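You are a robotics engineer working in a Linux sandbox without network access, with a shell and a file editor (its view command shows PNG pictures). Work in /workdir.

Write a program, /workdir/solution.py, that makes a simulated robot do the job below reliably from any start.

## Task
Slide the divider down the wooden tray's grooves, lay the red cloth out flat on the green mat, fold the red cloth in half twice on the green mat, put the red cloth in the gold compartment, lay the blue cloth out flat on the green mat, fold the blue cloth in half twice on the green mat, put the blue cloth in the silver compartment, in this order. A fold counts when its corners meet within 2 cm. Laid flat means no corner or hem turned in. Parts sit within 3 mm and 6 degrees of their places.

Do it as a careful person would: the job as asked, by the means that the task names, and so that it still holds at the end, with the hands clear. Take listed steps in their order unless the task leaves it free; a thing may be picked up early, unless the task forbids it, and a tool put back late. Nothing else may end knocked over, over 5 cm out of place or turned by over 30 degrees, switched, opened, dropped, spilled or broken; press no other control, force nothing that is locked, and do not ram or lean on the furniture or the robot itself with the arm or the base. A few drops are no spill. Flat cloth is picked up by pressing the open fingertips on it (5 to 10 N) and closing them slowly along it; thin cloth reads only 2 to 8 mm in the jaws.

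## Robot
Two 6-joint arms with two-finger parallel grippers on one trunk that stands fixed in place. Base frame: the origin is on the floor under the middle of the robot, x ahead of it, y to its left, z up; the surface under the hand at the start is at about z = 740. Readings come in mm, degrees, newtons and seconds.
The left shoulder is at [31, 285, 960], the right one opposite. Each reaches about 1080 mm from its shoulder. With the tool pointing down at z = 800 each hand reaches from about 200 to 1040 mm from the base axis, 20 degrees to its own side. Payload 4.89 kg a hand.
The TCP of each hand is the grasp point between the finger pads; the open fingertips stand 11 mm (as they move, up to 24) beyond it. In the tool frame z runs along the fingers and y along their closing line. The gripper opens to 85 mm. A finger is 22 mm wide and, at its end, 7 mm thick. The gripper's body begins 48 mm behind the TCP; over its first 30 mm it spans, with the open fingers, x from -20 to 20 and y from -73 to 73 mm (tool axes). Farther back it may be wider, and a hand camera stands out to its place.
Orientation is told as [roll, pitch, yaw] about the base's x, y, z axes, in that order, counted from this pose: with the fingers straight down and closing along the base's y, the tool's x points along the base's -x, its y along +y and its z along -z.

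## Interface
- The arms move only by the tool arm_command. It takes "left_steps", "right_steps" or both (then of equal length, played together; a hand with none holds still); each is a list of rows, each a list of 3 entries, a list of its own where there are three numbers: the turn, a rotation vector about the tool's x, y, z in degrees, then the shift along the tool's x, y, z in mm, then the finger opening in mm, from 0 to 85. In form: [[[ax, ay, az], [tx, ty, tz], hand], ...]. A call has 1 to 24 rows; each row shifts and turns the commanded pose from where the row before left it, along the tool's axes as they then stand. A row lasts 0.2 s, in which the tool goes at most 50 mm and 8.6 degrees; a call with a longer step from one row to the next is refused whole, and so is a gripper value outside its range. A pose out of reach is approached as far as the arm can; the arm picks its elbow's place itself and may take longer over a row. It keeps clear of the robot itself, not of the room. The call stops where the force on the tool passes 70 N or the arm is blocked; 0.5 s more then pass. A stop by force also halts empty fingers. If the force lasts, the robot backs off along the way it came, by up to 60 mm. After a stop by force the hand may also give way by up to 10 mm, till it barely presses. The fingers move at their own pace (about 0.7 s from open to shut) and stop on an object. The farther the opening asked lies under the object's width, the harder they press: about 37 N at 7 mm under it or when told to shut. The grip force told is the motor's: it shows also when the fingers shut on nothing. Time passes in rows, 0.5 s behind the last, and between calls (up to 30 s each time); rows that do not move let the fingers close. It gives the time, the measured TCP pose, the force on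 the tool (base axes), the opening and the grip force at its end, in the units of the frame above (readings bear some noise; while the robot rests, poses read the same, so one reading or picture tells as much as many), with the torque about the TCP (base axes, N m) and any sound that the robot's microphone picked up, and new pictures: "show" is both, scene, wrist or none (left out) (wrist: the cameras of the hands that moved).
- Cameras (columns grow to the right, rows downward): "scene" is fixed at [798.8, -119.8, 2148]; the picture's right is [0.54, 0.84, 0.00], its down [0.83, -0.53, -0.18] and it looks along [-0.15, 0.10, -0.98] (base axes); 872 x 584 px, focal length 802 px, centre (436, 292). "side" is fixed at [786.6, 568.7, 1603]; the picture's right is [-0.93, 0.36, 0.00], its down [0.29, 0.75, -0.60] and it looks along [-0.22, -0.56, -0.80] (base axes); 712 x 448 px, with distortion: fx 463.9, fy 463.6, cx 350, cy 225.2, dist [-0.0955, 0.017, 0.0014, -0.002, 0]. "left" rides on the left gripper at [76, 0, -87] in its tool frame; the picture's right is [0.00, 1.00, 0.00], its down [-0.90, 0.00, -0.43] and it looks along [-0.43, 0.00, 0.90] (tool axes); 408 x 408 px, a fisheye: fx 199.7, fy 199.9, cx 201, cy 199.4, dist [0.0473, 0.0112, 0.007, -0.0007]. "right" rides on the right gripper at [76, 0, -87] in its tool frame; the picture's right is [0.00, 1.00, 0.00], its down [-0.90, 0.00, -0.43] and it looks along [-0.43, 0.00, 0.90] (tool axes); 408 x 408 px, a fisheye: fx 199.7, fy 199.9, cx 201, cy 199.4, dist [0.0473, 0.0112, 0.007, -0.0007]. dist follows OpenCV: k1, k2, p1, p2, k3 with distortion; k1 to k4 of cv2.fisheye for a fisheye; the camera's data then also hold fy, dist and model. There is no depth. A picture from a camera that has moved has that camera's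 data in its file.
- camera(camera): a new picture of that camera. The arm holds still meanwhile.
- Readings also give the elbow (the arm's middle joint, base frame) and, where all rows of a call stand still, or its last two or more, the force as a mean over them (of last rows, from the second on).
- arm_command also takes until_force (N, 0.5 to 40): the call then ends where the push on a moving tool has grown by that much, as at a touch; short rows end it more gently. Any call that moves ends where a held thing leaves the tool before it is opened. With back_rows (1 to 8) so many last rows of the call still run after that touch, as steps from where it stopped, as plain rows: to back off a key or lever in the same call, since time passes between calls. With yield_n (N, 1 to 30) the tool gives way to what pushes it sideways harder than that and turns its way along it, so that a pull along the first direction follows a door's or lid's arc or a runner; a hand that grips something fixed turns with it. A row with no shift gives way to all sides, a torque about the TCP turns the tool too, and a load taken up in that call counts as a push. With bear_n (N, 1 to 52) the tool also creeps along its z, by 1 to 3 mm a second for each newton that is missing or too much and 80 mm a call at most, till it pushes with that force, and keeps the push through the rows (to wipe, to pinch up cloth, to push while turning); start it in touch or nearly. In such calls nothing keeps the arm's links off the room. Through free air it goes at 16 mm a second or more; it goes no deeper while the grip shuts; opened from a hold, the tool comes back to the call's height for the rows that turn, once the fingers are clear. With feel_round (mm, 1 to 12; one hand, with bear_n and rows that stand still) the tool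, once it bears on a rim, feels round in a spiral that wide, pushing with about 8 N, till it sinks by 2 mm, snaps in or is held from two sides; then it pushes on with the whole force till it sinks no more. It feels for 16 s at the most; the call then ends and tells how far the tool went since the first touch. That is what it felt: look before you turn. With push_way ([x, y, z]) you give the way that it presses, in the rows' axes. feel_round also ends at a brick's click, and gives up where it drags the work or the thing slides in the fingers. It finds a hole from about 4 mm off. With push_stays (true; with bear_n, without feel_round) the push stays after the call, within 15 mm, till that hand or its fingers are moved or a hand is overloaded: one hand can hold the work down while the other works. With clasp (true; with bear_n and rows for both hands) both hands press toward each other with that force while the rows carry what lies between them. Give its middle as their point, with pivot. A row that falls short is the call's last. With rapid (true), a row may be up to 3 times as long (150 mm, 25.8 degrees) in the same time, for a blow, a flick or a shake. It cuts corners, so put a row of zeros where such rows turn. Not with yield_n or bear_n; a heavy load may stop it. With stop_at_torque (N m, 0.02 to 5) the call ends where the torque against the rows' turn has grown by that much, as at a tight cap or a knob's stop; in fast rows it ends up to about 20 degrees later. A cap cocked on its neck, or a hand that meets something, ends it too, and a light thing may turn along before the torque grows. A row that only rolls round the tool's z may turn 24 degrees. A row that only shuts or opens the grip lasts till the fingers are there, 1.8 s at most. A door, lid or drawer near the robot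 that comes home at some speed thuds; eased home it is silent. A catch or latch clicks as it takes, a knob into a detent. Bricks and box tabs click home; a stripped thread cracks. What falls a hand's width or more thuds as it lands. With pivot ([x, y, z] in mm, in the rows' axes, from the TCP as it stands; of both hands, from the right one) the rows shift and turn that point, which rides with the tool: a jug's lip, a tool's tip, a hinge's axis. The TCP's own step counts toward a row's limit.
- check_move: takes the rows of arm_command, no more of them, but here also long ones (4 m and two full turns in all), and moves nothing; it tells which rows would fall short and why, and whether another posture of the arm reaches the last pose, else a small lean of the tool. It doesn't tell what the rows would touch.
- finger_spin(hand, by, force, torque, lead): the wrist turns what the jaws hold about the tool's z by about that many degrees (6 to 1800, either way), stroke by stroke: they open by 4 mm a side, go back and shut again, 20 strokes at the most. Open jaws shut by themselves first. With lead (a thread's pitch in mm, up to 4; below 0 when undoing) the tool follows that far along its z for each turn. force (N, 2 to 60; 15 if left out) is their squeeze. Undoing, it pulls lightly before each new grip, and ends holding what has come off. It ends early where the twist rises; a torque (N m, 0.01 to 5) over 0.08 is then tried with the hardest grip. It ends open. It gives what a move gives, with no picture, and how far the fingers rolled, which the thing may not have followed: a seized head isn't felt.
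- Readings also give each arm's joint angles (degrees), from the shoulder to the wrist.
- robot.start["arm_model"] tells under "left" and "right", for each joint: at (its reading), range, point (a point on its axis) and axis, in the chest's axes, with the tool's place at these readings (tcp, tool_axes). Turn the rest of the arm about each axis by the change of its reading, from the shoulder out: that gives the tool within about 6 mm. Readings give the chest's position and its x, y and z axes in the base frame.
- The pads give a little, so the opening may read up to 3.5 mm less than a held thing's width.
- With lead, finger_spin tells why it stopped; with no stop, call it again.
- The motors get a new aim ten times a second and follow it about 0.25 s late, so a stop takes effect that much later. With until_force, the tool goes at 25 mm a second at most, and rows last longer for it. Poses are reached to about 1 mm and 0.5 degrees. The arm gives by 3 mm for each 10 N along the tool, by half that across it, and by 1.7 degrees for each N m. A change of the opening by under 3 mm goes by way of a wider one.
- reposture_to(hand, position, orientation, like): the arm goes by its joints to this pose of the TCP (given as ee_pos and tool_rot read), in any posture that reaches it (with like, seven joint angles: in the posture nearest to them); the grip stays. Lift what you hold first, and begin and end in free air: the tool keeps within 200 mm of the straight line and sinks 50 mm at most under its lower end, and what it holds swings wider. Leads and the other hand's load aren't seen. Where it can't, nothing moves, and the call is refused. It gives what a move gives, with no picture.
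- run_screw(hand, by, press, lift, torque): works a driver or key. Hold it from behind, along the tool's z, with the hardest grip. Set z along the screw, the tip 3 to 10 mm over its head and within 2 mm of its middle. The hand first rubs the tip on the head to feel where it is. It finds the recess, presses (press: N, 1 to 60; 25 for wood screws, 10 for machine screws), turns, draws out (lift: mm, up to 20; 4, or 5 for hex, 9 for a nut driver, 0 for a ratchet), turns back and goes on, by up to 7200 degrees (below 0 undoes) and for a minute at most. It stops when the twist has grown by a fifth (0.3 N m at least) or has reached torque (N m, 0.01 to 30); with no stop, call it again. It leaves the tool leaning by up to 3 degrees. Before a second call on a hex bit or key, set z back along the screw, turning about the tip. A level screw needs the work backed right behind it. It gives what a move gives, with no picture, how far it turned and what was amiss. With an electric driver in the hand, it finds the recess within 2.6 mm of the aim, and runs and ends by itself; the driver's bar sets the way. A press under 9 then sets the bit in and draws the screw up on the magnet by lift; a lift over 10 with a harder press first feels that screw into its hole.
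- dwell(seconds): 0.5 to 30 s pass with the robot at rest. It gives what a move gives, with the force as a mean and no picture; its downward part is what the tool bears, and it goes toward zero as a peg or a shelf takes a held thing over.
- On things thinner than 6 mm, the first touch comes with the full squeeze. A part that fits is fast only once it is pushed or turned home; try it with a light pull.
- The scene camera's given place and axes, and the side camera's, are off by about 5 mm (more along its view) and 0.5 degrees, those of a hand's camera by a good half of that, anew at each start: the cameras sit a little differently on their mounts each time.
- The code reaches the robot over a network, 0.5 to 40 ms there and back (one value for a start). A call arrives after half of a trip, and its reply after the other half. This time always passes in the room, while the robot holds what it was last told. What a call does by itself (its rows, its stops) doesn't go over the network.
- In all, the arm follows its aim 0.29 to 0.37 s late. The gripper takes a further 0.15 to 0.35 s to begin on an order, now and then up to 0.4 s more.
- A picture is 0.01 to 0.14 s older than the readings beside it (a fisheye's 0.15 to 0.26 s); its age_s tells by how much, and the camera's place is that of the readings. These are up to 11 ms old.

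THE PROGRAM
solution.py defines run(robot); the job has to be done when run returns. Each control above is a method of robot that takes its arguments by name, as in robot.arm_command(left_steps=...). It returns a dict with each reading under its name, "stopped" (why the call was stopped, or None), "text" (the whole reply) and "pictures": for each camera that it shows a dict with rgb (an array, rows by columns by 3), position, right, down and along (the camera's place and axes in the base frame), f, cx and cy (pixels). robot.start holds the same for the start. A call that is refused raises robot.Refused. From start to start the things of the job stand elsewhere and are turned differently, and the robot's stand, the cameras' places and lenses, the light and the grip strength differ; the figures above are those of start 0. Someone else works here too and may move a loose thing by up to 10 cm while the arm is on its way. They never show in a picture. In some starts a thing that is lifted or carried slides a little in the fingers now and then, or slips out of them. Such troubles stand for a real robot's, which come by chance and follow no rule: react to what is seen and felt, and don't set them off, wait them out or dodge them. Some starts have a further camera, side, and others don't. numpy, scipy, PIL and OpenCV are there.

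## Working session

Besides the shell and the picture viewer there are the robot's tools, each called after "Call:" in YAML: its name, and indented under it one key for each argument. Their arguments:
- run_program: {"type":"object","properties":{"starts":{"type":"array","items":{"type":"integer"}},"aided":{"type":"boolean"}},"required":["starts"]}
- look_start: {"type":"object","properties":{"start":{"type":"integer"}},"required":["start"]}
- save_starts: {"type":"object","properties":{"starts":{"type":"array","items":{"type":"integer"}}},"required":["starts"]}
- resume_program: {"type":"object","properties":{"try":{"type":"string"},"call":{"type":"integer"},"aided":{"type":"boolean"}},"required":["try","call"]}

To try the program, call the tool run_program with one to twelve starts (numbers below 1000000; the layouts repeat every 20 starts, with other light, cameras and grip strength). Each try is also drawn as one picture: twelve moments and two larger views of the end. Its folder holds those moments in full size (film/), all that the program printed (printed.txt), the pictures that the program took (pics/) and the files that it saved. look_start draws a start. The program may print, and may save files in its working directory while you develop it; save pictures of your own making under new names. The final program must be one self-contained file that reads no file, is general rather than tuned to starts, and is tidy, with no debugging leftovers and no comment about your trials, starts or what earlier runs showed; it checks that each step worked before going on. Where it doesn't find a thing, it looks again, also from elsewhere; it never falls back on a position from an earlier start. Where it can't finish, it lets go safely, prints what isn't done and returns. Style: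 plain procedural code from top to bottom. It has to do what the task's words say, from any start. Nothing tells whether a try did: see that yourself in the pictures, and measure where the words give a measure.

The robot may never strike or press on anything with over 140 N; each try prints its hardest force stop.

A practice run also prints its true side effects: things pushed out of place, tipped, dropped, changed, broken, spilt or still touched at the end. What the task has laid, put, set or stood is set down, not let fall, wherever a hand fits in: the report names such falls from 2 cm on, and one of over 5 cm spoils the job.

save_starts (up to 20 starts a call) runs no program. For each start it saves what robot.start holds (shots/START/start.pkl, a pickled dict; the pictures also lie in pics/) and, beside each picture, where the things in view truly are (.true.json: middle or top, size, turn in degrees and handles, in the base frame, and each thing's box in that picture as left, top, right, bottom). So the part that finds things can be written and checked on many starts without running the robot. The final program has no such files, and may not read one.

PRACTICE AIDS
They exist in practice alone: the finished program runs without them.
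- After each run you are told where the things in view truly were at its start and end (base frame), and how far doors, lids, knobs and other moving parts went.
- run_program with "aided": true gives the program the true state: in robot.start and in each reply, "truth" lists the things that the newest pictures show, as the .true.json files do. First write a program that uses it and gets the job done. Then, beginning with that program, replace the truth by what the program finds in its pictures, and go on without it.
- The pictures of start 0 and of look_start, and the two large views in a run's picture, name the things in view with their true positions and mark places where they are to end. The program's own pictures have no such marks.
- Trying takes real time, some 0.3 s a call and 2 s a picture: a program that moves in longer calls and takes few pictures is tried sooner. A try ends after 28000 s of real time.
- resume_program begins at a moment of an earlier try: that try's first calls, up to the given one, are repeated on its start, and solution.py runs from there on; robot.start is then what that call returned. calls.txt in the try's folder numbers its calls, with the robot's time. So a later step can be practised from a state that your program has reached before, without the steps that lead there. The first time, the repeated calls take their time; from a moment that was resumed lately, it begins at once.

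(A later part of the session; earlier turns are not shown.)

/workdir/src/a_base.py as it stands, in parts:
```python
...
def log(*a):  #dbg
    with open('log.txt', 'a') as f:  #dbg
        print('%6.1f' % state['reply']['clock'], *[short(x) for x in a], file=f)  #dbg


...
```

```bash
cd /workdir && sed -n '/LOOK 6 /,/LOOK 7 /p' runs/014_start11/log.txt | cut -c1-260;  sed -n '/LOOK 15 /,/LOOK 16 /p' runs/014_start11/log.txt | cut -c1-260; sed -n '/LOOK 17 /,/LOOK 18 /p' runs/014_start8/log.txt | cut -c1-260
```

```text
 129.5 LOOK 6 it4 area 61998.9 box [256.9, 255.5] mid [604.2, 22.7] top 754.0
 129.5 FLAW 10.7 0.961
 129.5 VARIANT pull 22
 129.5 VARIANT wipe 2.5
 129.5 WIPE 10.7 [107.8, -99.4] [-0.998, 0.055] right
 134.3 move 19 real 3 | l e[-1, 1, -1] p[507.0, 5.6, 875.1] r[0, 0, -25] f[1, 0, 0] o11.9 g0 | r e[0, 0, -4] p[676.4, -73.0, 871.4] r[0, 0, 155] f[0, 0, -1] o11.8 g0
 135.8 move 4 real 3 | l e[-1, 0, 0] p[506.7, 5.3, 769.2] r[0, 0, -25] f[0, 0, 0] o11.9 g0 | r e[0, -1, -3] p[676.8, -73.9, 766.9] r[0, 0, 155] f[0, 0, 2] o11.3 g0
 136.9 move 2 real 3 | l e[-1, 0, -3] p[506.6, 5.4, 767.1] r[0, 0, -25] f[-1, -1, 0] o11.9 g0 | r e[0, -1, -3] p[676.8, -73.9, 766.9] r[0, 0, 155] f[-1, 0, 5] o11.3 g0
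 138.0 move 2 real 3 | l e[0, 0, 0] p[506.6, 5.3, 766.9] r[0, 0, -25] f[-1, 1, 4] o11.9 g0 | r e[0, 0, 0] p[676.8, -73.9, 766.9] r[0, 0, 155] f[-2, 0, 4] o11.3 g0
 139.1 move 2 real 3 | r e[0, 0, 0] p[676.8, -73.9, 766.9] r[0, 0, 155] f[0, -1, 3] o11.3 g0
 141.2 move 7 real 5 | l e[3, -1, 0] p[489.2, 13.4, 766.9] r[0, 0, -25] f[4, -2, 13] o11.9 g0
 143.2 move 7 real 6 | r e[-5, 2, 0] p[704.1, -86.3, 767.0] r[0, -1, 155] f[-11, 4, 4] o11.3 g0
 144.5 move 3 real 4 | l e[-1, 1, -4] p[489.2, 14.3, 862.9] r[0, -1, -24] f[6, -3, 1] o12.0 g0 | r e[2, -1, -2] p[705.7, -87.3, 864.7] r[0, -1, 155] f[-8, 3, 0] o11.3 g0
 149.4 move 21 real 9 | r e[5, -2, -1] p[671.2, 12.5, 935.0] r[0, 0, 0] f[0, 0, 0] o84.9 g0 | l e[-3, 2, -8] p[517.0, 422.2, 991.7] r[0, 0, -45] f[0, 1, 0] o12.0 g0
 149.4 LOOK 7 it5 area 22750.5 box [181.1, 176.3] mid [529.6, 78.5] top 784.0
 342.7 LOOK 15 it13 area 62237.7 box [257.3, 252.7] mid [620.2, 0.4] top 752.0
 342.7 FLAW 6.9 0.965
 342.7 MEASURES 248.2 250.9 stray [1.4, 3.1, 3.9, 2.6] blunt [2.9, 2.9, 3.3, 0.4] askew 3.1 sides [253.5, 251.1, 248.3, 245.2]
 342.7 VARIANT stagger 12
 342.7 VARIANT opening1 44
 346.1 move 11 real 2 | l e[1, -2, -2] p[633.2, 111.2, 873.4] r[0, 0, -94] f[0, 0, 0] o43.3 g0 | r e[1, -1, -3] p[618.9, -110.1, 872.7] r[0, 0, 86] f[0, -1, 0] o44.1 g0
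 347.6 move 4 real 2 | l e[0, 0, -3] p[632.6, 113.3, 767.1] r[0, 0, -94] f[0, -1, 0] o43.3 g0 | r e[0, 0, -4] p[618.4, -109.8, 765.4] r[0, 0, 86] f[1, 0, 0] o44.1 g0
 348.8 move 2 real 3 | l e[0, 0, -5] p[632.8, 113.0, 764.7] r[0, 0, -94] f[-2, 0, 6] o44.1 g1 | r e[1, 0, -5] p[619.0, -109.7, 764.4] r[0, 0, 86] f[-1, -1, 8] o44.3 g1
 357.2 move 9 real 49 | l e[0, 0, 2] p[633.3, 112.8, 766.9] r[0, 0, -94] f[-1, 0, 8] o9.7 g29 | r e[0, 0, 3] p[619.4, -109.8, 767.1] r[0, 0, 86] f[-1, 2, 7] o7.8 g7
 358.7 move 4 real 22 | l e[0, 0, -3] p[633.3, 112.8, 767.0] r[0, 0, -94] f[-1, 1, 2] o9.7 g30 | r e[-1, 0, -2] p[618.4, -109.9, 768.1] r[0, 0, 86] f[1, 1, 2] o7.2 g4
 358.7 PINCH [9.7, 7.2]
 360.1 move 13 real 16 | l e[9, -71, -74] p[633.3, 113.2, 817.1] r[0, 0, -93] f[2, 0, -2] o9.7 g29 | r e[-162, -137, -72] p[619.2, -109.8, 818.2] r[0, 0, 86] f[2, -1, -2] o0.0 g18 EXTRA stopped in row 5 (right hand): the held thing left the tool; the commanded
 363.0 move 11 real 26 | l e[-3, 0, 1] p[621.0, 184.3, 892.0] r[0, 0, -45] f[0, -1, -1] o9.7 g30 | r e[-3, 0, 4] p[777.5, 27.8, 894.6] r[0, 0, 135] f[0, 0, 0] o0.0 g18
 365.9 move 11 real 46 | l e[-1, -1, 1] p[491.5, 52.6, 772.0] r[38, 0, -45] f[0, 0, -1] o8.9 g30 | r e[-1, 0, 2] p[648.5, -104.0, 773.4] r[-38, 0, 135] f[0, 0, 0] o0.0 g18
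 368.4 move 6 real 18 | l e[-2, 0, -1] p[453.5, 15.8, 880.7] r[38, 0, -45] f[-1, 0, 0] o14.3 g0 | r e[-2, 1, 1] p[610.7, -140.6, 882.8] r[-38, 0, 135] f[0, 0, 0] o14.2 g0
 372.9 move 19 real 10 | r e[-3, 1, 3] p[663.7, 16.0, 938.2] r[0, -1, 0] f[0, 1, 0] o85.4 g0 | l e[-3, 0, 0] p[516.7, 419.9, 999.7] r[0, 0, -45] f[0, 0, 0] o14.3 g0
 372.9 LOOK 16 once area 26589.0 box [219.6, 159.1] mid [596.5, 68.6] top 783.0
 358.2 LOOK 17 it6 area 61949.8 box [257.6, 251.3] mid [618.4, -36.5] top 751.0
 358.2 FLAW 5.7 0.96
 358.2 MEASURES 246.7 251.6 stray [1.0, 4.6, 2.6, 3.3] blunt [3.7, 6.7, 4.0, 3.4] askew 3.0 sides [253.7, 249.0, 249.4, 244.5]
 358.2 VARIANT stagger 12
 358.2 VARIANT opening1 44
 361.4 move 11 real 7 | l e[-1, 1, -6] p[628.0, 75.5, 869.4] r[0, 0, -92] f[0, 1, 0] o44.0 g0 | r e[-2, -3, -5] p[619.0, -151.9, 870.9] r[0, 0, 88] f[2, 0, 0] o43.7 g0
 362.9 move 4 real 6 | l e[-1, 2, -5] p[628.1, 76.6, 764.5] r[0, 0, -92] f[-1, 0, 4] o44.2 g0 | r e[-1, -6, -5] p[619.6, -154.4, 765.1] r[0, 0, 88] f[0, 0, 1] o43.7 g0
 363.9 move 2 real 8 | l e[-1, 2, -5] p[628.1, 76.5, 764.4] r[0, 0, -92] f[-1, 0, 6] o44.2 g0 | r e[-1, -6, -5] p[619.9, -154.4, 764.6] r[0, 0, 88] f[-2, -2, 10] o44.2 g2
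 372.4 move 9 real 89 | l e[0, 0, 3] p[628.2, 76.0, 767.0] r[0, 0, -92] f[-1, 0, 7] o7.6 g9 | r e[0, 1, 2] p[619.9, -153.7, 767.1] r[0, 0, 88] f[-2, -1, 6] o6.6 g5
 373.8 move 4 real 19 | l e[0, 1, -2] p[628.4, 76.9, 768.5] r[0, 0, -92] f[-1, -1, 1] o6.5 g5 | r e[-1, -1, -3] p[619.1, -155.1, 767.1] r[0, 0, 88] f[-1, 1, 0] o2.1 g30
 373.8 PINCH [6.5, 2.1]
 375.4 move 13 real 24 | l e[7, -108, -41] p[630.9, 76.0, 849.9] r[0, 0, -92] f[0, 0, -1] o0.0 g22 | r e[-159, -176, -41] p[622.1, -149.3, 850.2] r[0, 0, 88] f[1, 0, -1] o2.1 g30 EXTRA stopped in row 6 (left hand): the held thing left the tool; the commanded p
 377.9 move 8 real 37 | l e[-2, 1, 0] p[622.3, 185.0, 891.0] r[0, 0, -45] f[-1, -1, 0] o0.0 g23 | r e[-2, 4, 2] p[779.7, 31.1, 892.8] r[0, 0, 135] f[1, 0, 1] o2.1 g30
 380.7 move 11 real 41 | l e[0, 1, 0] p[492.6, 54.2, 771.9] r[38, 0, -45] f[0, -1, 1] o0.0 g22 | r e[-2, 1, 1] p[648.4, -103.4, 772.1] r[-38, 0, 135] f[-1, -1, 0] o2.1 g29
 383.0 move 6 real 11 | l e[0, -2, 1] p[455.1, 14.1, 882.5] r[38, 0, -45] f[0, 0, 0] o14.1 g0 | r e[-2, 1, 0] p[611.2, -140.5, 881.0] r[-38, 0, 135] f[0, 0, 1] o14.5 g0
 387.4 move 19 real 5 | r e[-2, 2, 2] p[665.3, 16.5, 937.3] r[0, 0, 0] f[0, -1, 0] o84.7 g0 | l e[0, 0, 0] p[519.9, 419.5, 1000.5] r[0, 0, -45] f[0, 0, 0] o14.1 g0
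 387.4 LOOK 18 once area 22512.7 box [184.5, 176.5] mid [665.4, -4.6] top 795.0
```

```bash
cd /workdir && ls runs | sed 's/_start.*//' | uniq -c | tr '\n' ' '; sed -n '/^def lay_by_hem/,/^def smooth/p' src/b_cloth_013.py; for r in 003 005 007 008; do f=$(ls -d runs/${r}_* | head -1); echo == $f; grep -n '^def ' $f/solution.py | sed 's/.*def //; s/(.*//' | tr '\n' ' '; echo; done
```

```text
      1 002       4 003       3 004       8 005       1 006       1 007       9 008      12 009      12 010       3 011      12 012      12 013      12 014 def lay_by_hem(left, right):
    """Hangs the cloth from a piece of hem with both hands, stretches it and draws it down onto the mat."""
    (a, inward), (b, _) = left, right
    along = unit(a - b)
    opening = PINCH + 7 * min(2, misses_near(a) + misses_near(b))
    inset = inward * (14 + opening / 2)
    spots, turn = side_by_side(a + inset - along * 14, b + inset + along * 14)
    if not pinch(spots, opening):
        return drop_ridges(HANDS, opening)
    way = -turned(inward, -turn)
    hang = CLOTH - opening - 14
    end = state['mat'] + way * (CLOTH / 2 - opening - 14)
    start = end - way * (hang + 85)
    span = hang_up(spots, turn, start, hang + 75, 0)
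    if holds(HANDS):
        span = stretch(spots, start, hang + 75, 0, 1.1 * CLOTH)
    carry(spots, [(start, hang + 18, 0, span, 0), (start + way * 45, hang - 5, 0, span, 0),
                  (end - way * 20, 45, 0, span, 0), (end + way * 8, 16, 0, span, 0)], step=35, rest=1)
    move({h: [(None, None, 20), shifted(h, way * 10, 15), shifted(h, way * 10, 100)] for h in HANDS})
    state.update(missed=[], dropped=end, slant=0)


def lay_by_corners(left, right, slant):
    """Hangs the cloth from two neighbouring corners and draws it down onto the mat, turned by slant."""
    held = take_corners(left[0], right[0], left[1], right[1])
    if held is None:
        return
    spots, turn, inset, opening = held
    way = -heading(slant) * np.sign(heading(turn) @ (left[1] + right[1]))
    hang = CLOTH - inset
    end = state['mat'] + way * (CLOTH / 2 - inset - 12)
    start = end - way * (hang + 85)
    span = hang_up(spots, turn, start, hang + 25, slant)
    if distance(left[0], right[0]) < CLOTH - 6 and holds(HANDS):
        span = stretch(spots, start, hang + 25, slant, CLOTH - 2 * inset + 25)
    film(HANDS, 'hung')  #dbg
    carry(spots, [(start, hang + 18, slant, span, 0), (start + way * 45, hang - 5, slant, span, 0),
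                  (end - way * 20, 45, slant, span, 0), (end + way * 6, 20, slant, span, 0)], step=35, rest=1)
    carry(spots, [(end, 6, slant, span, 0)], step=10)
    let_corners_go(way, opening, 12)
    state.update(missed=[], dropped=end, slant=slant)


def lay_flat(colour):
    """Works the cloth until it lies flat on the mat; returns its outline, or None."""
    state.update(missed=[], dropped=np.zeros(2), slant=0)
    spread = 0
    for state['tries'] in range(24):
        budget()  #dbg
        outline = find_cloth(colour, tag='it%d' % state['tries'])
        if outline is None or is_flat(outline, min(spread, 3.5)) and not state['slant']:
            return outline
        corners = find_corners(outline)
        hem = best_hem(outline, corners) if distance(outline.mean(0), state['mat']) < 160 else None
        log('HEM', hem)  #dbg
        if hem is None:
            shake_out(*best_grip(outline, corners))
        elif hem[2]:
            lay_by_corners(*hem[:2], 35 if spread % 3 == 2 else 0)
            spread += 1
        else:
            lay_by_hem(*hem[:2])
    return None


# ---------------------------------------------------------------- folding and putting away

def fold_over(spots, turn, opening, force, new_turn):
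    """Lifts the cloth by the line between the hands so that both halves hang, and lays it down toward the robot."""
    for _ in range(2):
        empty = {h: spot for h, spot in spots.items() if state['grip'][h] > 0 or not holds([h])}
        if empty and not pinch(empty, opening, force):
            drop_ridges([h for h in empty if state['grip'][h] > 0 or not holds([h])], opening)
    if any(state['grip'][h] > 0 for h in HANDS):
        return drop_ridges(HANDS, opening)
    a, b = spots['left'][0], spots['right'][0]
    middle, span = (a + b) / 2, distance(a, b) - 1
    way = -heading(new_turn)
    hang = (CLOTH - opening) / 2
    end = state['mat'] + way * (CLOTH / 4 - opening / 2)
    start = end - way * (hang + 65)
    top = hang + 20
    carry(spots, [(middle, 40, turn, span, 0), (middle, top, turn, span, 0), (start, top, new_turn, span, 0)],
          step=35, rest=1)
    carry(spots, [(start + way * 35, hang - 3, new_turn, span, -8), (end - way * 30, 25, new_turn, span, -34),
                  (end, 11, new_turn, span, -38)], step=25, rest=1)
    clear = opening / 2 + 8
    move({h: [(None, None, 14), (None, None, 14), shifted(h, way * clear, 6), shifted(h, way * (clear + 23), 40),
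              shifted(h, way * (clear + 23), 110)] for h in HANDS})


def fold_once(outline):
    """Halves the cloth, leaving a narrow strip of the lower layer free for the next grip."""
    if variant('fold', 'zigzag', 'zigzag', 'middle') == 'zigzag':
        return zigzag(outline)
    stagger = 14
    middles = side_middles(four_corners(outline)[0])
    k = np.argmax(middles[:, 1])
    a, b = middles[k], middles[k - 2]
    along = unit(a - b)
    shift = -across(along) * stagger / 2
    spots, turn = side_by_side(a - along * 14 + shift, b + along * 14 + shift)
    fold_over(spots, turn, variant('opening1', 44, 54), 7, 45)


def zigzag(outline):
    stagger = 10
    corners, _ = four_corners(outline)
    k = np.argmax(side_middles(corners)[:, 0])
    a, b = left_first(corners[k], corners[(k + 1) % 4])
    held = take_corners(a, b, unit(corners.mean(0) - a), unit(corners.mean(0) - b))
    if held is None:
        return
    spots, turn, inset, opening = held
    way, hang = heading(45), CLOTH - inset
    hem = state['mat'] + way * CLOTH / 4
    back, end = hem - way * (hang - 12), hem - way * (stagger + inset)
    start = back + way * (hang + 65)
    span = hang_up(spots, turn, start, hang + 25, 45)
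    carry(spots, [(start, hang + 18, 45, span, 0), (start - way * 45, hang - 5, 45, span, 0),
                  (back + way * 15, 55, 45, span, 0), (back, 35, 45, span, 0)], step=35, rest=1)
    save(snap('scene'), 'back')  #dbg
    rise = CLOTH / 2 - inset - 15
    carry(spots, [(hem - way * (CLOTH / 2 + 5), rise, 45, span, 0), (end - way * 30, 45, 45, span, 0),
                  (end + way * 2, 18, 45, span, 0)], step=20, rest=1)
    carry(spots, [(end, 7, 45, span, 0)], step=10)
    let_corners_go(way, opening, 0)


def fold_again(outline):
    """Halves it again: the left hand takes the lower layer by its free strip, the right hand the crease."""
    lean, inset = variant('hem', (6, -3), (11, 0), (8, 1))
    stagger = 10
    opening = variant('opening2', 40, 50)
    middles = side_middles(four_corners(outline)[0])
    k = np.argmax(middles @ heading(45))
    along = unit(middles[k] - middles[k - 2])
    middle = (middles[k - 1] + middles[k - 3]) / 2 - across(along) * stagger / 2
    reach = (outline[np.abs((outline - middle) @ across(along)) < opening / 2 + 7] - middle) @ along
    a = middle + along * (np.median(reach[reach > 0]) - inset - HALF_FINGER)
    b = middle + along * (np.median(reach[reach < 0]) + 2 + HALF_FINGER)
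    spots, turn = side_by_side(a, b, (lean, 8))
    fold_over(spots, turn, opening, 8, 0)


def compartment(side):
    """Middle of the gold (-1) or silver (1) compartment."""
    middle, way = state['tray']
    return middle + side * way * (TRAY[0] / 4 - 2)


def stow(outline, side):
    """Takes the packet by both ends of its crease and lays it in a compartment. False if it stays on the mat."""
    opening = variant('opening3', 26, 32)
    tilt = variant('tilt3', 0, -6)
    corners, _ = four_corners(outline)
    middles = side_middles(corners)
    k = np.argmin(middles[:, 0])
    inward = unit(middles[k - 2] - middles[k])
    depth = distance(middles[k], middles[k - 2])
    span = distance(middles[k - 1], middles[k - 3]) - 32
    middle = middles[k] + inward * (opening / 2 - 3)
    spots, turn = side_by_side(middle + across(inward) * span / 2, middle - across(inward) * span / 2, (9, 12), tilt)
    if not pinch(spots, opening, 8, dict.fromkeys(HANDS, inward)):
        drop_ridges(HANDS, opening)
        return False
    middle, hang = middle + inward * opening / 2, depth - opening + 3
    top = hang + RIM + 35
    carry(spots, [(middle + inward * 15, 40, turn, span, 0), (middle + inward * 55, hang + 20, turn, span, 0),
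                  (middle + inward * 55, top, turn, span, 0)], step=30, rest=1)
    goal, turn = state['mat'], 0
    if holds(HANDS):
        goal, turn = compartment(side), wrap(angle_of(state['tray'][1]), 90)
    ahead = heading(turn)
    start, end = goal + ahead * 52, goal + ahead * (depth / 2 + 2 - hang)
    carry(spots, [(start, top, turn, span, -22 - tilt)], step=30, rest=2)
    carry(spots, [(start, hang + 18, turn, span, -20 - tilt), (end + ahead * 8, 30, turn, span, -6 - tilt / 2),
                  (end, FLOOR + 9, turn, span, 0)], step=18, rest=2)
    move({h: [shifted(h, -ahead * stage / 2, opening=stage) for stage in (6, 12, 18)] + [(None, None, None)] * 3
          + [shifted(h, -ahead * 12, 8), shifted(h, -ahead * 22, 28), shifted(h, -ahead * 22, 120)] for h in HANDS})
    return True


def is_stowed(colour, side):
    goal = compartment(side)
    outline = look_at_cloth(colour, goal, 140, FLOOR + 8, tag='stowed')
    return outline is not None and is_quartered(outline) and distance(bounding_box(outline)[0], goal) < 25


def pack(colour, side):
    """Lays a cloth flat, folds it twice and puts it away; starts afresh whenever a step has gone wrong."""
    for _ in range(6):
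        outline = lay_flat(colour)
        if outline is None:
            return False
        for fold, before, after, thickness in ((fold_once, is_flat, is_halved, 3),
                                               (fold_again, is_halved, is_quartered, 8)):
            for _ in range(3):
                fold(outline)
                outline = look_at_cloth(colour, state['mat'], 195 if fold is fold_once else 140, thickness, tag=fold.__name__[5:])
                if fold is fold_once and outline is not None and area(outline) < 40000: side_view(100, 0)  #dbg
                if outline is None or not before(outline):
                    break
            if outline is None or not after(outline):
                break
        else:
            side_view(75, 45)  #dbg
            for _ in range(3):
                if stow(outline, side):
                    if is_stowed(colour, side):
                        return True
                    break
                outline = look_at_cloth(colour, state['mat'], 140, 8, tag='again')
                if outline is None or not is_quartered(outline):
                    break
    return False
== runs/003_start0
rot note pose path_rows path_counts move snap truth begin which unit frame ang wrap close_on pinch corners report run 
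== runs/005_start0
which log unit frame ang wrap rot note measured pose path_rows path_counts move snap truth begin project top_view perp at colour_map outline area fit_line meet find_corners look pinch hang_one pair_spots approach lay_pair is_flat flatten fold_one run 
== runs/007_start4
which log unit frame ang wrap rot note measured pose path_rows path_counts move snap truth begin project top_view perp at colour_map outline area fit_line meet find_corners look pinch hang_one pair_spots approach lay_pair is_flat flatten fold_one film four run 
== runs/008_start0
which log unit frame ang wrap rot note measured pose path_rows path_counts move snap truth begin project top_view perp at colour_map outline area fit_line meet find_corners look heading spin yawed tip_pose tip_of pinch unpinch hang_one order lean_for pair_frames carry lay_pair is_flat choose_pair flatten fold_middle box stow film four run 
```

```bash
cd /workdir && cat cr.py; python3 cr.py 014 320 6 150 0:15 1:14 2:6 2:12 2:17 4:14 4:19 7:7 8:16 9:11 9:17 10:14 10:17 11:6 11:15 5:6 6:7 7:19
```

```text
import sys,cv2,numpy as np
# cr.py run size cols half start:n[:row:col] ...
run,size,cols,half=sys.argv[1],int(sys.argv[2]),int(sys.argv[3]),int(sys.argv[4])
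ims=[]
for a in sys.argv[5:]:
    w=a.split(':'); im=cv2.imread(f'runs/{run}_start{w[0]}/v%02d.png'%int(w[1])); r,c=(280+int(w[2]),280+int(w[3])) if len(w)>2 else (280,280)
    im=im[r-half:r+half,c-half:c+half].astype(np.float32)
    g=im.sum(2); m=np.median(g); im=np.clip(im*(400/m)*(g/m)[...,None]**1.0,0,255).astype(np.uint8)
    im=cv2.resize(im,(size,size),interpolation=cv2.INTER_CUBIC); cv2.putText(im,':'.join(w[:2]),(2,size-6),0,0.55,(0,255,255),2); ims.append(im)
while len(ims)%cols: ims.append(np.zeros_like(ims[0]))
cv2.imwrite('pics/a.png',np.vstack([np.hstack(ims[i:i+cols]) for i in range(0,len(ims),cols)]))
```

View /workdir/pics/a.png

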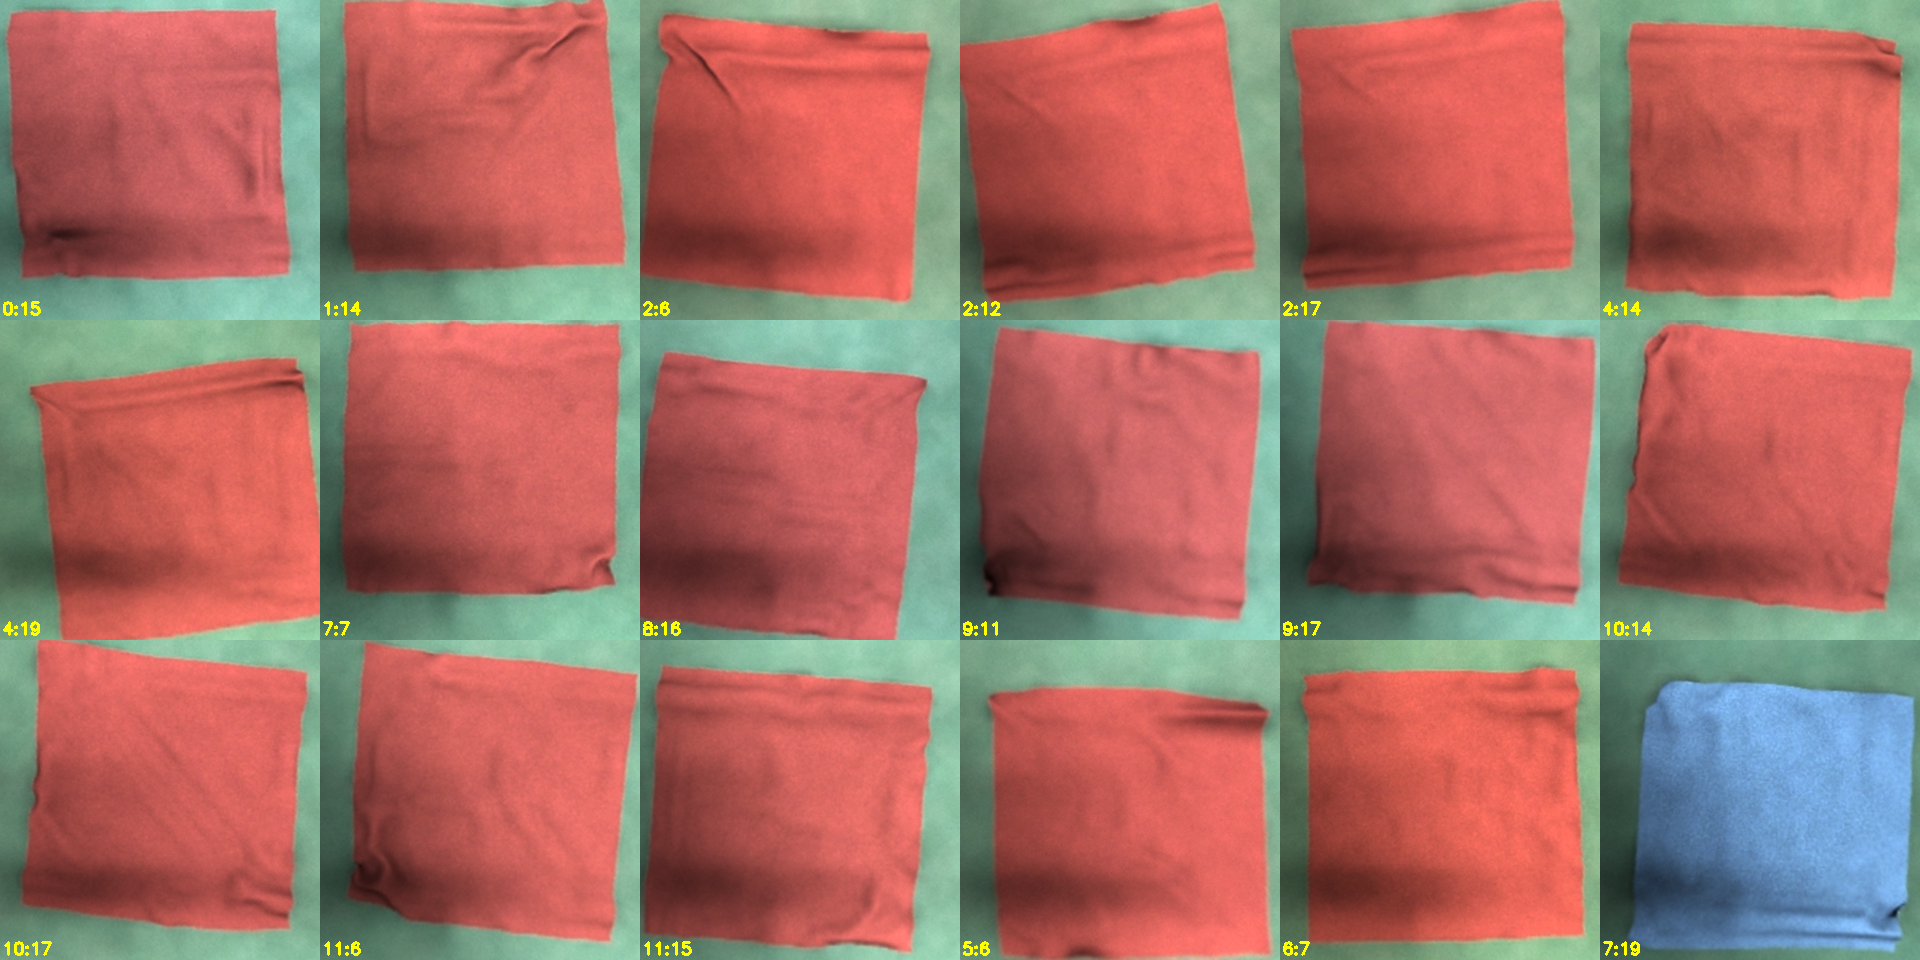

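```bash
cd /workdir && python3 - <<'E'
import glob
for s in range(12):
    out=[]
    for l in open(f'runs/014_start{s}/log.txt'):
        w=l.split()
        if len(w)<3: continue
        if w[1]=='VARIANT' and w[2] in('stagger','opening1','hem','stagger2','opening2','opening3','tilt3'): out.append(''.join(w[2:]))
        if w[1]=='LOOK' and w[3] in('once','again','stowed'): out.append('\n   %s:%s'%(w[2],w[3])); on=True
        elif w[1]=='LOOK': on=False
        if w[1]=='MEASURES' and on: out.append(' '.join(w[2:]).replace(', ',',')); on=False
        if w[1]=='LINE': out.append('L(%s,%s,%s)'%tuple(w[2:5]))
    print(s,' '.join(out))
E
python3 cr.py 014 380 5 150 0:16 1:15 2:18 4:20 6:8 7:8 8:7 9:18 10:18 10:20
```

```text
0 stagger12 opening154 
   16:once 123.0 258.2 stray [1.4,1.5,2.0,10.8] blunt [1.3,0.5,4.3,10.8] askew 1.0 sides [254.6,121.6,261.8,124.6] L(11.5,5.5,0.023) L(39.5,39.5,0.017) 
   17:once 121.4 258.9 stray [1.4,2.7,2.6,11.7] blunt [3.0,1.4,2.6,11.1] askew 6.3 sides [258.3,119.4,259.5,123.5] L(11.0,5.0,0.039) L(39.0,39.5,0.036) 
   18:once 120.1 258.8 stray [1.8,3.1,3.6,11.7] blunt [4.3,1.7,2.2,11.6] askew 9.0 sides [258.9,118.2,258.8,121.9] L(10.5,4.5,0.037) L(38.5,39.5,0.036) hem[8,1] stagger26 opening240 
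   19:again 124.1 128.8 stray [1.6,3.2,5.7,4.2] blunt [6.4,6.5,7.4,7.5] askew 7.4 sides [119.2,124.8,138.5,124.3] opening332 tilt3-6 
   20:stowed 115.7 130.7 stray [4.1,14.4,3.3,6.4] blunt [7.8,6.4,14.7,6.3] askew 0.867 sides [125.7,114.4,135.7,117.2]
1 stagger7 opening154 
   15:once 123.9 257.7 stray [2.6,1.1,3.2,1.2] blunt [1.4,0.7,3.3,7.0] askew 6.2 sides [252.6,126.0,262.8,122.1] L(36.5,39.5,0.008) L(19.0,16.0,0.009) 
   16:once 123.7 257.9 stray [0.9,0.8,1.8,1.4] blunt [2.1,2.8,1.6,4.9] askew 7.6 sides [257.5,125.5,258.3,121.9] L(16.5,18.0,0.013) L(39.5,39.5,0.01) 
   17:once 123.9 258.1 stray [1.1,1.1,1.8,1.6] blunt [3.1,2.3,2.0,4.6] askew 2.7 sides [258.2,124.3,258.1,123.6] L(34.0,39.5,0.009) L(39.5,39.5,0.013) hem[8,1] stagger20 opening240 
   18:again 127.3 132.5 stray [11.5,2.1,5.7,3.4] blunt [12.3,6.8,6.7,1.9] askew 8.5 sides [142.5,125.8,122.5,129.6]
2 stagger7 opening144 
   18:once 126.0 252.4 stray [5.3,3.6,1.5,1.6] blunt [0.7,1.6,5.5,3.8] askew 1.0 sides [245.8,131.8,259.1,120.5] L(33.0,27.0,0.026) L(16.0,11.5,0.045) 
   19:once 124.7 254.6 stray [4.2,3.6,2.4,2.2] blunt [0.5,0.7,4.2,3.1] askew 1.9 sides [252.9,131.7,256.6,117.7] L(27.5,27.5,0.039) L(14.5,13.0,0.035) 
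   20:once 124.5 254.7 stray [3.8,3.5,2.8,2.1] blunt [1.0,0.6,4.0,2.9] askew 2.3 sides [254.0,131.2,255.5,117.8] L(28.0,26.5,0.036) L(14.0,12.5,0.038) hem[8,1] stagger26 opening240 
   21:again 130.0 135.6 stray [6.8,3.1,10.1,1.6] blunt [10.8,5.8,2.5,12.1] askew 8.1 sides [128.7,127.6,142.5,132.9] opening332 tilt3-6 
   22:stowed 109.1 172.7 stray [13.8,9.4,9.4,10.5] blunt [22.9,0.6,12.5,5.2] askew 62.4 sides [170.0,107.2,175.4,111.1]
3 
4 stagger7 opening144 
   20:once 127.6 255.1 stray [3.6,3.5,1.5,5.8] blunt [5.4,1.6,1.6,6.2] askew 1.3 sides [256.5,121.7,253.8,133.6] L(20.0,17.0,0.035) L(7.0,10.0,0.029) 
   21:once 127.4 256.1 stray [2.3,3.6,1.6,5.2] blunt [4.9,1.1,0.8,5.4] askew 1.5 sides [260.0,121.0,252.3,133.9] L(18.0,16.5,0.039) L(5.5,10.0,0.025) 
   22:once 126.8 256.1 stray [2.3,3.1,2.3,5.1] blunt [5.6,1.1,1.2,4.9] askew 1.2 sides [260.5,120.1,251.9,133.6] L(18.0,16.5,0.039) L(5.5,10.0,0.024) hem[11,0] stagger26 opening250 
   23:again 120.2 129.8 stray [5.6,3.9,4.4,1.4] blunt [5.7,9.5,4.2,5.8] askew 1.7 sides [123.8,123.1,135.9,117.6] opening326 tilt3-6 
   24:stowed 114.9 125.7 stray [5.0,2.6,2.0,4.4] blunt [9.3,3.6,3.7,4.6] askew 4.7 sides [121.8,109.7,130.0,120.3]
5 
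6 stagger7 opening144 
   8:once 124.9 256.9 stray [0.8,2.3,2.1,7.0] blunt [0.4,2.5,4.3,8.3] askew 2.5 sides [254.1,126.1,259.7,123.7] L(8.5,3.0,0.042) L(19.0,23.5,0.006) 
   9:once 125.2 257.8 stray [1.1,1.7,2.4,7.3] blunt [0.8,3.3,4.0,8.2] askew 0.648 sides [256.0,126.6,259.6,123.9] L(8.5,3.0,0.039) L(39.5,33.5,0.005) 
   10:once 123.5 257.8 stray [1.4,3.1,3.5,8.5] blunt [1.0,3.8,4.3,8.9] askew 1.3 sides [256.0,125.4,259.5,121.6] L(7.0,3.0,0.036) L(39.5,39.5,0.011) hem[8,1] stagger20 opening240 
   11:again 127.5 131.1 stray [1.9,5.7,1.5,8.6] blunt [4.6,2.2,6.3,9.3] askew 1.8 sides [123.4,128.9,131.6,133.4] opening332 tilt30 
   12:stowed 111.1 133.2 stray [6.2,4.2,3.0,4.5] blunt [5.8,8.6,4.9,4.0] askew 5.2 sides [127.1,110.2,139.2,112.3]
7 stagger12 opening154 
   8:once 126.0 255.1 stray [1.9,1.8,4.6,1.7] blunt [0.3,3.1,6.7,3.9] askew 1.7 sides [255.3,124.2,254.8,127.8] L(12.5,6.5,0.033) L(39.5,39.5,0.018) 
   9:once 125.7 254.6 stray [2.5,0.7,2.1,1.0] blunt [1.5,3.6,3.8,2.7] askew 2.6 sides [257.8,124.0,251.4,127.5] L(11.0,6.5,0.039) L(39.0,39.5,0.023) 
   10:once 125.4 254.5 stray [2.9,1.2,2.0,1.3] blunt [2.1,4.4,3.6,2.9] askew 3.9 sides [257.3,123.5,251.7,127.4] L(12.0,6.0,0.037) L(3.0,6.0,0.018) hem[8,1] stagger20 opening240 
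   11:again 126.6 131.8 stray [3.5,5.7,4.1,3.9] blunt [4.9,5.6,5.8,5.5] askew 14.7 sides [131.4,127.9,132.2,125.3] opening332 tilt30 
   12:stowed 122.3 129.5 stray [2.4,7.1,3.8,2.9] blunt [1.4,3.4,10.5,2.2] askew 13.9 sides [126.0,135.5,134.2,109.1]
8 stagger12 opening144 
   7:once 124.2 259.5 stray [1.2,5.3,4.4,1.4] blunt [2.3,0.6,6.5,6.3] askew 0.293 sides [254.1,125.3,264.8,123.4] L(38.5,32.5,0.005) L(29.5,34.0,0.008) 
   8:once 124.0 259.7 stray [1.9,5.4,3.2,1.7] blunt [3.9,2.1,5.9,5.3] askew 0.647 sides [256.8,124.9,262.6,123.2] L(18.5,15.5,0.009) L(37.5,31.5,0.009) 
   9:once 124.0 259.5 stray [1.6,6.0,3.7,1.5] blunt [3.6,1.8,6.7,5.2] askew 3.6 sides [256.3,124.8,262.7,123.2] L(17.5,19.0,0.006) L(37.5,31.5,0.006) hem[8,1] stagger26 opening240 
   10:again 124.7 143.6 stray [15.8,1.1,2.7,3.7] blunt [15.4,8.6,1.3,1.8] askew 11.0 sides [163.6,128.3,123.7,124.1] stagger12 opening144 
   18:once 145.7 164.0 stray [1.1,35.4,7.3,8.1] blunt [0.1,27.4,46.6,4.4] askew 36.7 sides [131.0,206.9,171.1,122.3]
9 stagger12 opening154 
   18:once 124.6 253.0 stray [1.2,2.4,1.3,0.9] blunt [1.5,0.8,1.5,2.4] askew 2.6 sides [251.4,124.6,254.6,124.6] L(39.0,39.5,0.009) L(3.5,3.0,0.012) 
   19:once 123.7 253.4 stray [0.5,2.2,1.4,1.7] blunt [1.5,1.7,0.4,0.9] askew 4.8 sides [254.0,124.4,252.8,122.9] L(39.0,39.5,0.009) L(21.0,16.5,0.009) 
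   20:once 123.6 253.2 stray [0.6,2.3,1.4,1.7] blunt [1.5,1.8,0.8,1.5] askew 4.8 sides [253.4,124.5,253.1,122.7] L(37.0,39.5,0.009) L(20.0,17.0,0.007) hem[11,0] stagger26 opening250 
   21:again 127.4 133.0 stray [1.3,0.7,6.7,6.1] blunt [1.8,2.0,4.0,14.0] askew 6.1 sides [120.6,116.9,146.3,139.2]
10 stagger7 opening144 
   18:once 122.7 253.0 stray [1.8,2.9,1.9,2.4] blunt [1.6,3.9,2.6,4.7] askew 3.8 sides [248.7,119.2,257.4,126.5] L(39.0,39.5,0.008) L(39.5,39.5,0.011) 
   19:once 122.5 253.9 stray [5.2,2.6,2.9,2.4] blunt [3.8,4.8,2.8,4.0] askew 3.7 sides [253.8,118.9,254.1,126.1] L(39.5,39.5,0.009) L(39.5,39.5,0.017) 
   20:once 121.6 254.0 stray [6.5,2.5,3.4,2.4] blunt [4.2,6.0,2.7,3.5] askew 3.3 sides [255.1,118.1,253.0,125.1] L(39.0,39.5,0.009) L(39.5,39.5,0.015) hem[8,1] stagger26 opening250 
   21:again 127.6 130.6 stray [1.7,9.1,0.6,0.7] blunt [0.7,8.0,6.7,1.1] askew 13.2 sides [129.3,135.8,132.3,119.4] opening326 tilt30 
   22:stowed 120.8 133.3 stray [0.7,4.5,12.7,6.0] blunt [1.2,0.1,16.7,8.6] askew 26.6 sides [116.6,124.4,150.1,119.4]
11 stagger12 opening144 
   16:once 131.6 210.2 stray [15.6,4.2,21.9,4.9] blunt [11.2,11.7,20.7,1.0] askew 59.4 sides [189.8,151.8,231.6,113.4]
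```

View /workdir/pics/a.png

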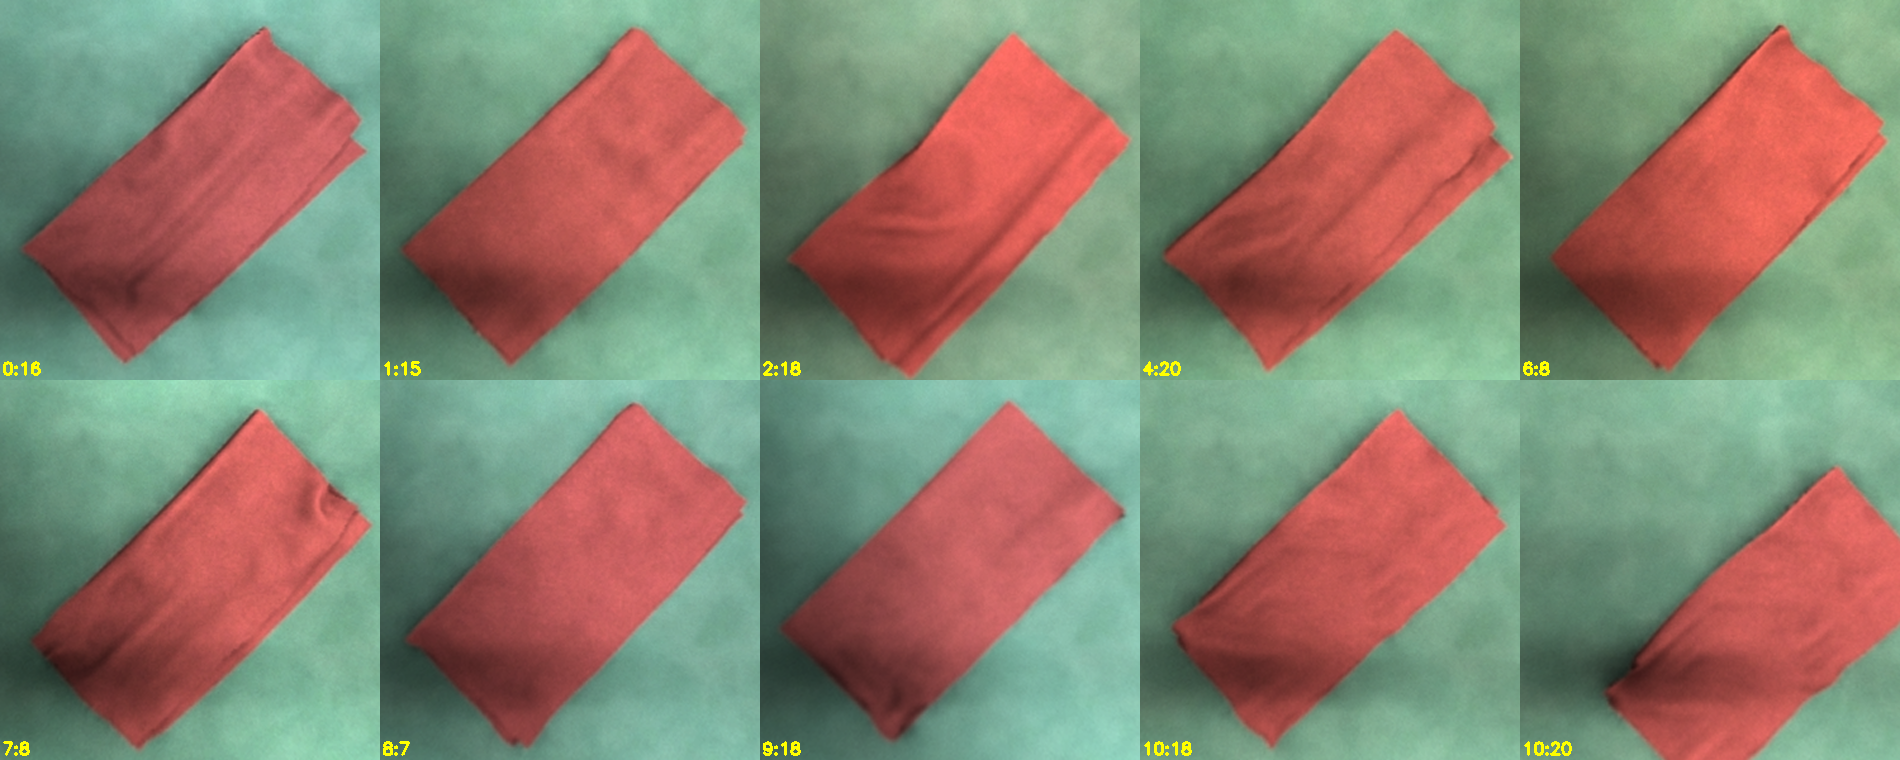

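```bash
cd /workdir && python3 cr.py 014 315 6 100 0:19 2:21 4:23 6:11 7:11 10:21 0:20 2:22 4:24 6:12 7:12 10:22 1:18 8:10 9:21
```

```text
(no output)
```

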